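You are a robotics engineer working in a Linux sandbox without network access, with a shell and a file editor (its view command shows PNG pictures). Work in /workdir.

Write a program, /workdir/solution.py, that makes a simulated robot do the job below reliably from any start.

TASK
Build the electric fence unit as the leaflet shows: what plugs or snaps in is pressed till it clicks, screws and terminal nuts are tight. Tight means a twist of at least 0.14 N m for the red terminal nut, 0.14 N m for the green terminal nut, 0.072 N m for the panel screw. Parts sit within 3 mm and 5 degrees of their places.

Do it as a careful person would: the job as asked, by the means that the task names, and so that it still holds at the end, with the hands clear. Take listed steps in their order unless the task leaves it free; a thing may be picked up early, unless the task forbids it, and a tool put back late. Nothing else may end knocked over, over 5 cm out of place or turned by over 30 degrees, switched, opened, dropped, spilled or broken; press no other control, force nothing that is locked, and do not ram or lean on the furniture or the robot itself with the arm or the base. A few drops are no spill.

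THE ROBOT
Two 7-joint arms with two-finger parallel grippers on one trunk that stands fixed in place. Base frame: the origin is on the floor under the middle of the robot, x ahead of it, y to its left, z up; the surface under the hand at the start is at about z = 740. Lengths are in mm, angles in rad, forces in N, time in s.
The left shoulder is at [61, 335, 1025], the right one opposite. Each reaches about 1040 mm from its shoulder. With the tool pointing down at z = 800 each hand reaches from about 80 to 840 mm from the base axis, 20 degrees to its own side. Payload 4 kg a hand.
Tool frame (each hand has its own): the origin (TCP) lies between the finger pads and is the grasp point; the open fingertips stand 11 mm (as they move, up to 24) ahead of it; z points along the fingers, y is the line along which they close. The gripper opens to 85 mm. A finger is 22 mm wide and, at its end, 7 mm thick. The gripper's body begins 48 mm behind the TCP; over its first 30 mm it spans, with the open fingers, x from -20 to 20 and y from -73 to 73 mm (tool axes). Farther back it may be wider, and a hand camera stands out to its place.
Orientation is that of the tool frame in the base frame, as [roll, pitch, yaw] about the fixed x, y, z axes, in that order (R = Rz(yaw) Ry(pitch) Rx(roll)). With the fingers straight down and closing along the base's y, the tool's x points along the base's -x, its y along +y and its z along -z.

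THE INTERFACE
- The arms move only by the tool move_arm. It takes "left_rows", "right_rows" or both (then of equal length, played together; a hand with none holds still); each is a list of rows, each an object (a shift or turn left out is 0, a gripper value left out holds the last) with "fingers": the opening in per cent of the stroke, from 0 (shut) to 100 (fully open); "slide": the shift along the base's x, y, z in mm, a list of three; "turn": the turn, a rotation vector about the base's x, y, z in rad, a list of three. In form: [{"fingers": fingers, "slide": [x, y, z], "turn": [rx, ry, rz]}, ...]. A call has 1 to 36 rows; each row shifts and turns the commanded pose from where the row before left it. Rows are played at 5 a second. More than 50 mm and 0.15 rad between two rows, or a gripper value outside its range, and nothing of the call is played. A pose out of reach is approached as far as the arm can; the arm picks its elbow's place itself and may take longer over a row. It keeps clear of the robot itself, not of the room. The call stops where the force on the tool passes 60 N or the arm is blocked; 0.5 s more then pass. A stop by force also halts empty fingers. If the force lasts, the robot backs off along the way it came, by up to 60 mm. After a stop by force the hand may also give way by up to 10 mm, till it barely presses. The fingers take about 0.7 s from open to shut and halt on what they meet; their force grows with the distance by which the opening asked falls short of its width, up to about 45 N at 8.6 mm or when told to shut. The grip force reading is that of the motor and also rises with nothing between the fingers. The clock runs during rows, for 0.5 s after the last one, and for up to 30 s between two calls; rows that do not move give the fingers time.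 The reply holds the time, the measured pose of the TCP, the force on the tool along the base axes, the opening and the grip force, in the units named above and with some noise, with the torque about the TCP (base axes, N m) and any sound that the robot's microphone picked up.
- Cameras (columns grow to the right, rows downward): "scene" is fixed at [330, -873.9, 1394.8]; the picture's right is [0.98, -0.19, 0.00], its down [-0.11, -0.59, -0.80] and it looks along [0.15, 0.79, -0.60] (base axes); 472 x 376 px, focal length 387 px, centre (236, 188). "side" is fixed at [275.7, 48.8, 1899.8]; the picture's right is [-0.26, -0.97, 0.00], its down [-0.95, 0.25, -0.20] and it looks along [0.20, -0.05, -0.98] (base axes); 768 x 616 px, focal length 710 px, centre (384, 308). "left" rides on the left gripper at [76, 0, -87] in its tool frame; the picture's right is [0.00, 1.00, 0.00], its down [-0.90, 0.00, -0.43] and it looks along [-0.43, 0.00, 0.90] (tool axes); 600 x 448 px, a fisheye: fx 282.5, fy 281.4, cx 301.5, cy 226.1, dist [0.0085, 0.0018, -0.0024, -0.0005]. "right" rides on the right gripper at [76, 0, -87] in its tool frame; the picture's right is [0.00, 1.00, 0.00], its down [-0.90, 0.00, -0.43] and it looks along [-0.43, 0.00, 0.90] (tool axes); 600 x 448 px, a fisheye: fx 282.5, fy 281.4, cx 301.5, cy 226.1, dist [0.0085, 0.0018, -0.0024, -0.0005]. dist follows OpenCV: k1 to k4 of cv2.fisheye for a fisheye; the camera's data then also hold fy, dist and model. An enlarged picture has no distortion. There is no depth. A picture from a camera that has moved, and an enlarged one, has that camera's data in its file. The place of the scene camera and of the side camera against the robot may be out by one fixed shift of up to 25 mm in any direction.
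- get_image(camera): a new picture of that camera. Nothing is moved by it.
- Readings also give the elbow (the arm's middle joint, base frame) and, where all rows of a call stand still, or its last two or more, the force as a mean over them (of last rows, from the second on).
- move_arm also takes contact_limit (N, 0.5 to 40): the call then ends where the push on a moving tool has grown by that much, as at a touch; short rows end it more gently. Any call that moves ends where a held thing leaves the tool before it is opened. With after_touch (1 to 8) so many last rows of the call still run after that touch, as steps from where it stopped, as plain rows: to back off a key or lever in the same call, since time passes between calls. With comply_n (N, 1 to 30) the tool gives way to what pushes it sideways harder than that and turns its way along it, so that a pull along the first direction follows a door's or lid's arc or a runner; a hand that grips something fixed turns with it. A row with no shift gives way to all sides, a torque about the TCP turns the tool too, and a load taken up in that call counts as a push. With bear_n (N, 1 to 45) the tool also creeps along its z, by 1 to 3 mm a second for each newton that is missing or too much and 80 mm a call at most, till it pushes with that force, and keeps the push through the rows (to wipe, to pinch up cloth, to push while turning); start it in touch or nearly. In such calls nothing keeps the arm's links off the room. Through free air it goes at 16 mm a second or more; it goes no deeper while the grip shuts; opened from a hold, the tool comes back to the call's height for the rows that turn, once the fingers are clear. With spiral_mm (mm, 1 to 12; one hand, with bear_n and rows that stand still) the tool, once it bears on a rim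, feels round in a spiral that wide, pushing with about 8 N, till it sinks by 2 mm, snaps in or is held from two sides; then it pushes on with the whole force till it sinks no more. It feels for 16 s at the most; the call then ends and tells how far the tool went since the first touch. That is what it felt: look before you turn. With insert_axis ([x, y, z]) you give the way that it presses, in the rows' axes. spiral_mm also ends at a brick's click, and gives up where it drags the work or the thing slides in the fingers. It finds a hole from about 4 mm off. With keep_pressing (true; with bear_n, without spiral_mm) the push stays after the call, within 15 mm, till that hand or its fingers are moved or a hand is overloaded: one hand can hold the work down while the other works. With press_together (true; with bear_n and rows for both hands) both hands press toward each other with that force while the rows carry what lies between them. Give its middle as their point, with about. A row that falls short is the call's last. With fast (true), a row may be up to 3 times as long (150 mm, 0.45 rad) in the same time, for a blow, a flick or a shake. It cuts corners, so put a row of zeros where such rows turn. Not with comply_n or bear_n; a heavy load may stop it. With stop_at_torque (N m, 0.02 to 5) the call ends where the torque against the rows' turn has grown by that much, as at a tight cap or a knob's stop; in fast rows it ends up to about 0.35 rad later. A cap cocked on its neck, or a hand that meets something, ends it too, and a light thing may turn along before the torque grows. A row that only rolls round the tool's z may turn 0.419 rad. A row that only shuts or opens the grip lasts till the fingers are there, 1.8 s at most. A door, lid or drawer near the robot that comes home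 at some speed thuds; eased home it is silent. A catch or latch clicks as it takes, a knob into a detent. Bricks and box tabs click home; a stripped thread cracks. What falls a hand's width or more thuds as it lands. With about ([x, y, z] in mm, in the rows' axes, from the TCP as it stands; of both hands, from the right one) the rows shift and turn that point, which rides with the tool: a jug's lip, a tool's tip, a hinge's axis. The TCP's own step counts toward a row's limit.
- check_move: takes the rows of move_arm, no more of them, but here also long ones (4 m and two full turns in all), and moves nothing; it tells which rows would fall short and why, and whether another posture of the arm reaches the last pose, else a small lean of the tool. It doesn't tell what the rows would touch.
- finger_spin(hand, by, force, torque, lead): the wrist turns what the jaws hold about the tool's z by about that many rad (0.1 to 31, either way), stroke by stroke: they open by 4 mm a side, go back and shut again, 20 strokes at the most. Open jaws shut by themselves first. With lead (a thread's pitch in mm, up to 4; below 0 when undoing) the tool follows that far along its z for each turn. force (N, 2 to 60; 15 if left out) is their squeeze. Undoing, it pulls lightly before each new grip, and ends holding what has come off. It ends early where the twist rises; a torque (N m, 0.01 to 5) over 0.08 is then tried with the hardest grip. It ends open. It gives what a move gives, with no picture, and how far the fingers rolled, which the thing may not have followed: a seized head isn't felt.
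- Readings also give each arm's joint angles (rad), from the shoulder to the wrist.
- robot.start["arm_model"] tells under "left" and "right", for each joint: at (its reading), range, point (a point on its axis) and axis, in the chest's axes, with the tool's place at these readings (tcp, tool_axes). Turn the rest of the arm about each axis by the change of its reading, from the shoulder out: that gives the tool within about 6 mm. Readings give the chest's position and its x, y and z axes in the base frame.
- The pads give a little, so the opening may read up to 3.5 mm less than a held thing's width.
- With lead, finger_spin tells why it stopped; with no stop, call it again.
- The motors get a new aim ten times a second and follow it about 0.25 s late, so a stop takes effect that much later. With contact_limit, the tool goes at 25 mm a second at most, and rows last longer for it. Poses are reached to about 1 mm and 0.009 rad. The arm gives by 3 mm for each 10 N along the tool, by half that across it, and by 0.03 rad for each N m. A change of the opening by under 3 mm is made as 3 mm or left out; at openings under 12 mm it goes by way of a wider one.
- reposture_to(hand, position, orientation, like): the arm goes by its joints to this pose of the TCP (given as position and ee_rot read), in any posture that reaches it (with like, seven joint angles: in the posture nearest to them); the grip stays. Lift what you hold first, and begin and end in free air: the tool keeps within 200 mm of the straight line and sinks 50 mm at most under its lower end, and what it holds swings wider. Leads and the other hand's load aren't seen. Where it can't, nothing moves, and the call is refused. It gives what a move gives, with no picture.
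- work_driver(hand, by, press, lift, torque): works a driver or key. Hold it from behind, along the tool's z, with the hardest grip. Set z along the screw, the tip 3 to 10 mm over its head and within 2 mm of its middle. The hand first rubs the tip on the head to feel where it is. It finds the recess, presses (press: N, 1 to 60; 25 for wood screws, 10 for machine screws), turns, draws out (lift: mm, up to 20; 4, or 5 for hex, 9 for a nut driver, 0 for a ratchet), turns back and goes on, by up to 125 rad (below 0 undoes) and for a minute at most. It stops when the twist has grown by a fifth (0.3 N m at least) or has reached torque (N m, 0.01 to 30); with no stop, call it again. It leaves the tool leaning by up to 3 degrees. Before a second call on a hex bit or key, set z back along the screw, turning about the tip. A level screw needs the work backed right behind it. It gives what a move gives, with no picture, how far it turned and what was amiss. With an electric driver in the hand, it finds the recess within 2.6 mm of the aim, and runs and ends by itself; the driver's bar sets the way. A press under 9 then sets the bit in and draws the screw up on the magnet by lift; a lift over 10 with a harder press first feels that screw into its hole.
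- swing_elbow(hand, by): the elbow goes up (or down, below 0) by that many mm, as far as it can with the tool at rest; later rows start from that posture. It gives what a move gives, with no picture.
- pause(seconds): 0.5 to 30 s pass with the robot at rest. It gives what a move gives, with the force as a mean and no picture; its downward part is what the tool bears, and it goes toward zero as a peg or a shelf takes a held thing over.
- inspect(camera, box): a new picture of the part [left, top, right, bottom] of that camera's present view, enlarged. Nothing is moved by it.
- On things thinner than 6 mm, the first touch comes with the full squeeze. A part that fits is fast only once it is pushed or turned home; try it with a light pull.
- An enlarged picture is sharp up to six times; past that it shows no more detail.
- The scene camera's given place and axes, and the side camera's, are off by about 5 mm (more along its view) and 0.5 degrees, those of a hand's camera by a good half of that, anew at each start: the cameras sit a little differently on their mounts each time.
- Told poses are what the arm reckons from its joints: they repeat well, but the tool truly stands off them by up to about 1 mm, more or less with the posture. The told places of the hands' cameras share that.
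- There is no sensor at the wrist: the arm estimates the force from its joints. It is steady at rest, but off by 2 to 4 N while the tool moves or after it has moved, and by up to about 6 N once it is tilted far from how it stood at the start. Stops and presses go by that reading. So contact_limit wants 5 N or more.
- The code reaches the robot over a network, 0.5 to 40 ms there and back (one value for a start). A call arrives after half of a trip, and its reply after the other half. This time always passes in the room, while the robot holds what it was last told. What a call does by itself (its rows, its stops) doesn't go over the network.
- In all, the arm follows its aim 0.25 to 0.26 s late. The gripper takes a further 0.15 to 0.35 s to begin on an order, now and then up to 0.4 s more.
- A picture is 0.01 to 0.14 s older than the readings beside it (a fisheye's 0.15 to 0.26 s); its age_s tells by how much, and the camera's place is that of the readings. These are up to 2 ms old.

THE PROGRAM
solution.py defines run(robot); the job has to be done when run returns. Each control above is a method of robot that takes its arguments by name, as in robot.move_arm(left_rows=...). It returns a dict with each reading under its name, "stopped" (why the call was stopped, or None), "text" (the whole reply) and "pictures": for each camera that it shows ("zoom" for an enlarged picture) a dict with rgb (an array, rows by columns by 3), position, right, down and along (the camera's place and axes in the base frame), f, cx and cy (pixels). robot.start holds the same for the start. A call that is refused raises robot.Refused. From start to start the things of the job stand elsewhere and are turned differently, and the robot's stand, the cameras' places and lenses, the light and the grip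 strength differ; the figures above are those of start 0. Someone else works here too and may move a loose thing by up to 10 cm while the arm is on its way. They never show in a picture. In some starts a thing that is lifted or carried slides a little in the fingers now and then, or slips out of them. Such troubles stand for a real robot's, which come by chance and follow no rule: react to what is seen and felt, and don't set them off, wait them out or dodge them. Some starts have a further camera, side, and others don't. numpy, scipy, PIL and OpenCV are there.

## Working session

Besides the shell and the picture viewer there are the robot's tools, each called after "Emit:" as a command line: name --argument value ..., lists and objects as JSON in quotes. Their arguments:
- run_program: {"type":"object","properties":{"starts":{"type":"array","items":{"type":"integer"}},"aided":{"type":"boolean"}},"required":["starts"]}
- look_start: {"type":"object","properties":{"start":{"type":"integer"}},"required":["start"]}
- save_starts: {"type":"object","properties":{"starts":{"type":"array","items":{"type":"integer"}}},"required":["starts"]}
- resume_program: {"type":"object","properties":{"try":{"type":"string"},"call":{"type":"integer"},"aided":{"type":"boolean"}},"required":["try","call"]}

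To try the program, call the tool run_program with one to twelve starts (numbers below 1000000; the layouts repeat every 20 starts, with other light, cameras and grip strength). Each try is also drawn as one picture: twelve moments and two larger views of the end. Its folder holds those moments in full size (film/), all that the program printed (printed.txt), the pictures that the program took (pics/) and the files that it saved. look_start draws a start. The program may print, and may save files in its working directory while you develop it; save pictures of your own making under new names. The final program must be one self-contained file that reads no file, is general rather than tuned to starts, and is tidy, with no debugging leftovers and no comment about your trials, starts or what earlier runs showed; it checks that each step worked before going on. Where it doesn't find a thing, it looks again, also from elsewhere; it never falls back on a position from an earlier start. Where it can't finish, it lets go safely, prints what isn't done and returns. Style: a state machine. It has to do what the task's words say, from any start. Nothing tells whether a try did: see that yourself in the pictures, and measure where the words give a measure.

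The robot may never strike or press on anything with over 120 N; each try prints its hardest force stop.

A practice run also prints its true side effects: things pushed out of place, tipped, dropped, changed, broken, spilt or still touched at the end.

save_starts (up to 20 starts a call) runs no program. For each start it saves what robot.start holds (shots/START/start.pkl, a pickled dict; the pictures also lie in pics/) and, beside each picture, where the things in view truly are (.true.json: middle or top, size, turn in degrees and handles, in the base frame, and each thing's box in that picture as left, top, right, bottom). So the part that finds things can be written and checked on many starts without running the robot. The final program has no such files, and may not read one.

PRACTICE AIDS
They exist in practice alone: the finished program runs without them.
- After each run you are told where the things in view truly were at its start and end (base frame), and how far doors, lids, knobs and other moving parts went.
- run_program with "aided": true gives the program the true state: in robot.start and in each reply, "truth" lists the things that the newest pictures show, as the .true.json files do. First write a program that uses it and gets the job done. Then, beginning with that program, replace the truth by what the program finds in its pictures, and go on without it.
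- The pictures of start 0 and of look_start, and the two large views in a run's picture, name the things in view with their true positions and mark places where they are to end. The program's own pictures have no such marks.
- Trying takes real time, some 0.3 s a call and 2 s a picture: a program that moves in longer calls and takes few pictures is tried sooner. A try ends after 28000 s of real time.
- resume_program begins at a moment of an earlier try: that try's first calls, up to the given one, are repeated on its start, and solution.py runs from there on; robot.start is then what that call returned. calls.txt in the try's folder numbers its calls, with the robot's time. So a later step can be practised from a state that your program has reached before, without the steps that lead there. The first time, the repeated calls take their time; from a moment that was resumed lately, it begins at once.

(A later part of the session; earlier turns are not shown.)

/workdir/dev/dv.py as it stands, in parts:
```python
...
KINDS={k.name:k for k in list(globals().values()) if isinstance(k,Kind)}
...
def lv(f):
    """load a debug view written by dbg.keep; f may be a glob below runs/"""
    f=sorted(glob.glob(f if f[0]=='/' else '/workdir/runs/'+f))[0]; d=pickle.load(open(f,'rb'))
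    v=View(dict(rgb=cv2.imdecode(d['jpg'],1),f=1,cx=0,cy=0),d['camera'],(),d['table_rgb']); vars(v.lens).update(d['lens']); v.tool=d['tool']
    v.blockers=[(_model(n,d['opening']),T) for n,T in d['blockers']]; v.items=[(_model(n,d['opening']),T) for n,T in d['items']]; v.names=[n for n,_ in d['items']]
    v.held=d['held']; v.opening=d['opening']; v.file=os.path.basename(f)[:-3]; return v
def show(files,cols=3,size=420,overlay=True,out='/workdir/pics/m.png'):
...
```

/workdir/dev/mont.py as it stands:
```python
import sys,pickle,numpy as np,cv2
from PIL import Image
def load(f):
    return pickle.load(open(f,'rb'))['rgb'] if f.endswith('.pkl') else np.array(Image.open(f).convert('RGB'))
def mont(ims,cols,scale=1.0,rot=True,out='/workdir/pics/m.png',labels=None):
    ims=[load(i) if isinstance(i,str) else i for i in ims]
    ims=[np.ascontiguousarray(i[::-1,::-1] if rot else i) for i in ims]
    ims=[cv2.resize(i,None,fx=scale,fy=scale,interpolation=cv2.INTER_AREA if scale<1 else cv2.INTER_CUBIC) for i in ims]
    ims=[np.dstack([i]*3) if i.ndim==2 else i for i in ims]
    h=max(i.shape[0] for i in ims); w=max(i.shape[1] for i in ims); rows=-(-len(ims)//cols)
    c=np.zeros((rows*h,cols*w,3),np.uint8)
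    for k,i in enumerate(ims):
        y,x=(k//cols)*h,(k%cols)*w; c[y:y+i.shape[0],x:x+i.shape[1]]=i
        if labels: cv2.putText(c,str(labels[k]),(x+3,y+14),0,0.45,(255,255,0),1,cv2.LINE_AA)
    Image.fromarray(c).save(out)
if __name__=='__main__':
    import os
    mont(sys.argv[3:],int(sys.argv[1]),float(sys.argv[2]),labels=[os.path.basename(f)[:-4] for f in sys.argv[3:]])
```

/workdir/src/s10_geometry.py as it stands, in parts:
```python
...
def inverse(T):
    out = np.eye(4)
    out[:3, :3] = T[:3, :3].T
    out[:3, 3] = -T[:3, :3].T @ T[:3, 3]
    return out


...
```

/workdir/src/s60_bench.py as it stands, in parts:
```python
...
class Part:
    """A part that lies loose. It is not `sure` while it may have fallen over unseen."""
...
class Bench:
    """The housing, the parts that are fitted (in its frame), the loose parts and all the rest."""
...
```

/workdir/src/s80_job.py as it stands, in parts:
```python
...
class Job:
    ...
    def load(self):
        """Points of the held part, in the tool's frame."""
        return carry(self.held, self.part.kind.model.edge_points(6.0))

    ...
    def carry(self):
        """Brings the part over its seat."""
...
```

```bash
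cd /workdir/dev; cat > ldrop.py <<'EOF'
from dv import *
def drops(runs=('029_start100','029_start103','029_start105','029_start82','029_start66','029_start72')):
    out=[]
    for r in runs:
        for f in sorted(glob.glob(f'/workdir/runs/{r}/drop_*.pk')):
            d=pickle.load(open(f,'rb')); d['run']=r; out.append(d)
    return out
def dviews(d,name):
    out=[]
    for n in range(d['first'],d['last']+1):
        g=glob.glob(f"/workdir/runs/{d['run']}/v{n:03d}_{name}_*")
        if g: out.append(lv(g[0]))
    return out
def dbench(d):
    st=d['state']; b=Bench(); b.housing,b.rack,b.table,b.unknown,b.clutter=st['housing'],st['rack'],st['table'],st['unknown'],st['clutter']
    b.fitted=[(KINDS[n],T) for n,T in st['fitted']]; b.loose=[Part(KINDS[n],T,s) for n,T,s in st['loose']]; return b
if __name__=='__main__':
    D=drops(); vs=[]
    for i,d in enumerate(D):
        t=d['true']; H=d['state']['housing']
        print(i,d['run'][9:],d['kind'],'drop',carry(inverse(H),d['drop'][:3,3]).round(),'true',t and (carry(inverse(H),t['centre']).round(),t['yaw'],t['tilt']),len(dviews(d,'dsight')))
EOF
python3 ldrop.py
```

```text
0 100 red nut drop [ 50. -30. 122.] true None 0
1 100 black rocker drop [-53.  33. 100.] true (array([-52.,   3.,  95.]), -56.0, 79) 3
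2 100 knob drop [-54. -46. 119.] true None 0
3 100 screw drop [  -1. -109.  104.] true (array([   4., -106.,   90.]), 72.0, 67) 3
4 100 black rocker drop [-40. -57. 117.] true (array([ -35., -111.,   95.]), -107.0, 79) 3
5 100 lamp drop [-53. -96. 100.] true None 0
6 100 green nut drop [ 49. -85. 122.] true None 0
7 100 screw drop [  1. -69. 129.] true (array([ -20., -103.,   95.]), 179.0, 21) 3
8 100 black rocker drop [-52.  62. 115.] true (array([-47.,  61.,  95.]), -159.0, 79) 3
9 100 display drop [-28. -23. 130.] true (array([-29., -35., 100.]), 108.0, 75) 3
10 100 red rocker drop [-53.  91. 126.] true (array([-54.,  91.,  95.]), 114.0, 82) 3
11 103 green nut drop [ 48. -86. 119.] true None 0
12 103 red rocker drop [-53.  94. 126.] true (array([-24.,  63.,  95.]), 93.0, 79) 3
13 103 black rocker drop [-52.   2. 100.] true (array([-52.,  -1.,  95.]), -90.0, 20) 3
14 103 knob drop [-50. -45. 119.] true None 0
15 103 black rocker drop [-47. -52. 116.] true (array([  -6., -103.,   99.]), 57.0, 180) 3
16 103 screw drop [  -0. -107.  104.] true None 0
17 103 display drop [  28. -104.  117.] true (array([  27., -189.,   10.]), -80.0, 180) 3
18 103 black rocker drop [-50.  33. 112.] true (array([-52.,  28.,  93.]), 90.0, 49) 3
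19 103 red nut drop [ 50. -28. 121.] true None 0
20 103 screw drop [ -0. 108. 104.] true (array([-18.,  89.,  90.]), -78.0, 78) 3
21 103 lamp drop [-54. -93.  99.] true (array([-47., -99.,  95.]), -153.0, 48) 3
22 105 transformer drop [ 39. -72.  94.] true (array([ 38., -56.,  51.]), 97.0, 90) 3
23 105 capacitor drop [ 51. -30.  96.] true (array([ 30., -57.,  91.]), 99.0, 90) 3
24 105 battery drop [36. 79. 95.] true (array([58., 40., 61.]), 32.0, 90) 3
25 105 board drop [-42.  37.  91.] true (array([-43.,  36.,  50.]), -88.0, 8) 3
26 105 siren drop [-41. -69.  92.] true (array([ -9., -38.,  34.]), 4.0, 102) 3
27 82 battery drop [39. 67. 96.] true (array([40., 69., 37.]), 90.0, 0) 3
28 82 board drop [-49.  62.  95.] true (array([-64., 106., 100.]), -75.0, 0) 3
29 82 siren drop [-25. -93.  95.] true (array([-41., -73.,  38.]), 37.0, 126) 3
30 82 panel drop [-2. -0. 98.] true (array([-0.,  0., 94.]), -90.0, 0) 3
31 66 siren drop [-40. -67.  95.] true (array([-43., -81.,  42.]), -80.0, 0) 3
32 66 relay drop [-20. -45.  93.] true (array([ -4., -77.,  23.]), -103.0, 39) 3
33 66 red fuse drop [-54. -11.  97.] true (array([-54., -33.,  13.]), -15.0, 90) 3
34 66 yellow fuse drop [-81. -85.  92.] true (array([-245.,   87., -737.]), -105.0, 90) 0
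35 66 panel drop [ 1. -1. 99.] true (array([ 0., -1., 94.]), -90.0, 0) 3
36 72 red fuse drop [-41.  13.  89.] true (array([-42.,  21.,  40.]), 90.0, 138) 3
37 72 yellow fuse drop [-40.  -7.  93.] true (array([-49., -34.,  13.]), -86.0, 90) 4
38 72 panel drop [ 16. 178.  98.] true (array([ 12., 222.,  67.]), -96.0, 20) 3
```

```bash
cd /workdir/dev; cat > x10.py <<'EOF'
from ldrop import *
D=drops(); idx=list(map(int,sys.argv[2:])); vs=[]
for i in idx:
    v=dviews(D[i],sys.argv[1])
    if sys.argv[1]=='dsight': v=v[:2]
    else: v=v[:1]
    for x in v: x.file=f'{i} '+x.file; vs.append(x)
show(vs,6 if sys.argv[1]=='dsight' else 4,260 if sys.argv[1]=='dsight' else 390,False)
EOF
python3 x10.py dsight 1 3 4 7 8 9 10 12 13 15 18 20 21; cp ../pics/m.png ../pics/m1.png; python3 x10.py dsight 22 23 24 25 26 27 28 29 31 32 33 36 37 38; cp ../pics/m.png ../pics/m2.png; python3 x10.py dunit 0 2 5 6 11 14 16 19
```

```text
(no output)
```

View /workdir/pics/m1.png

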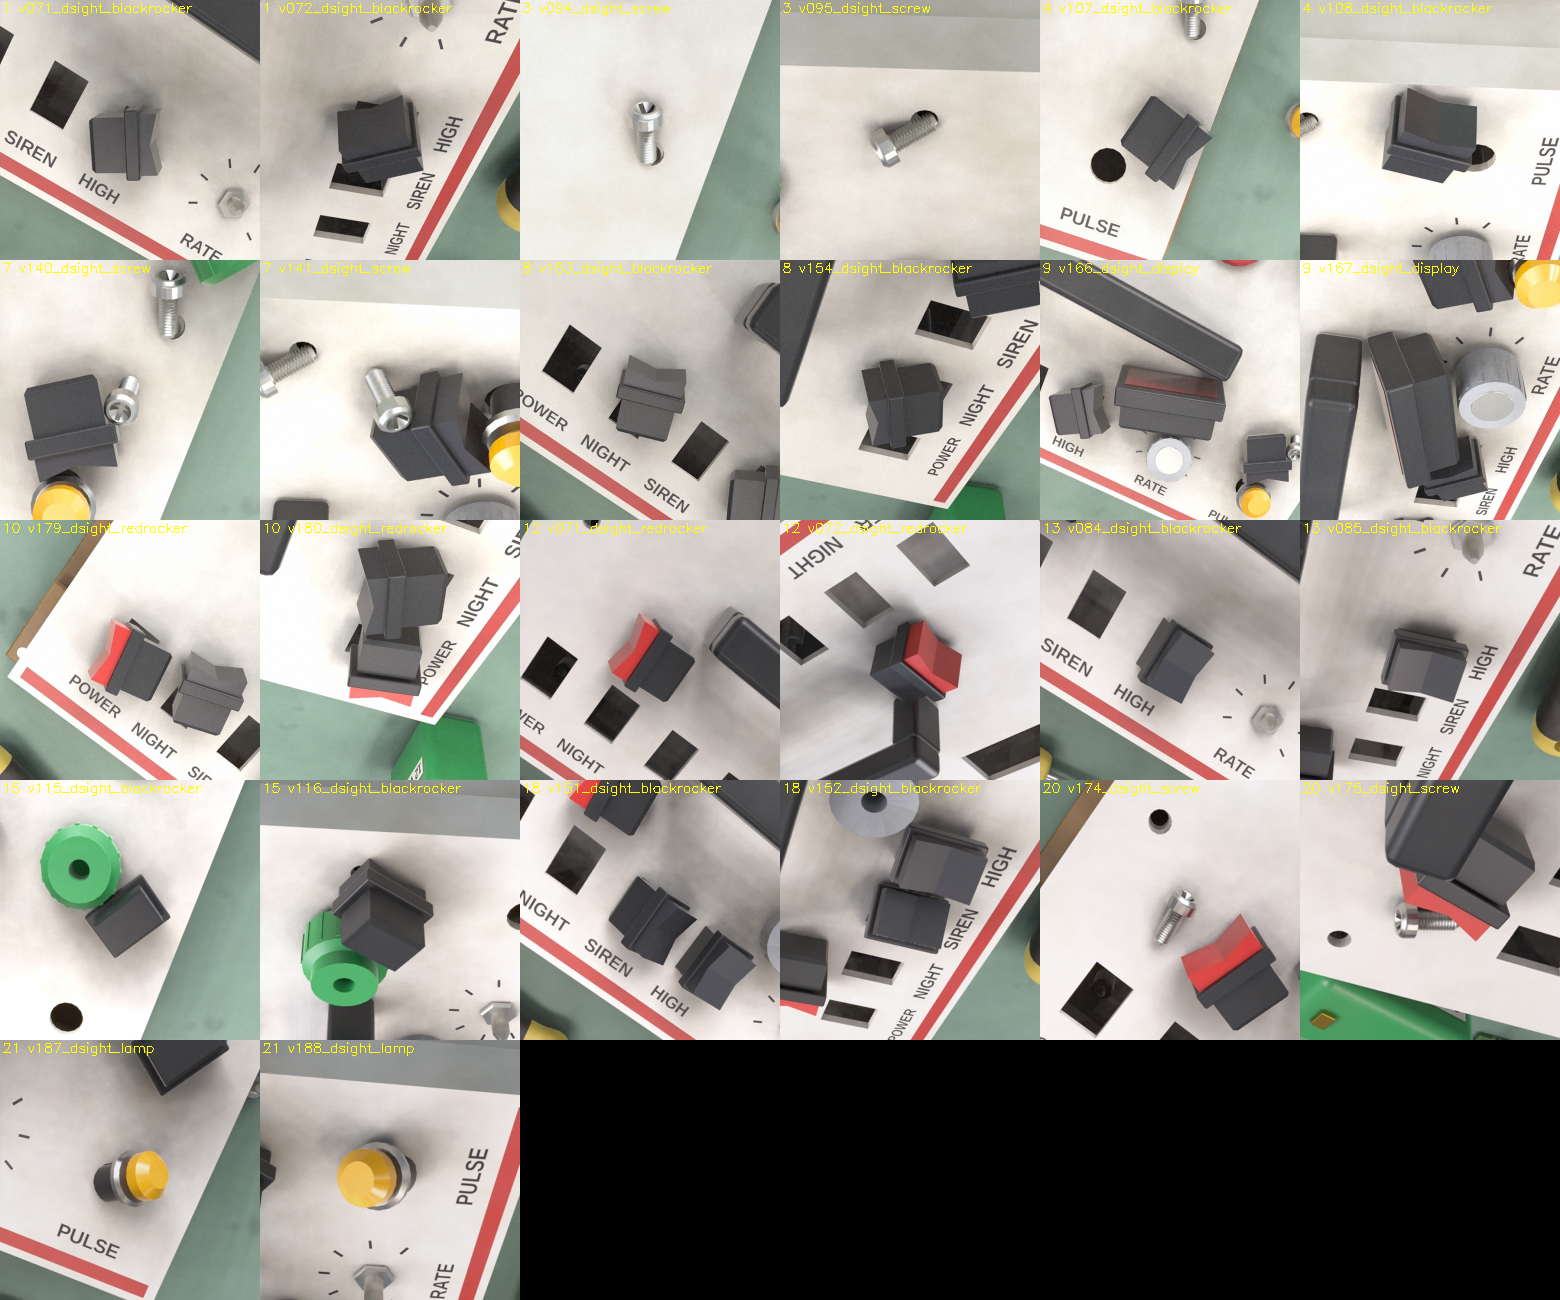

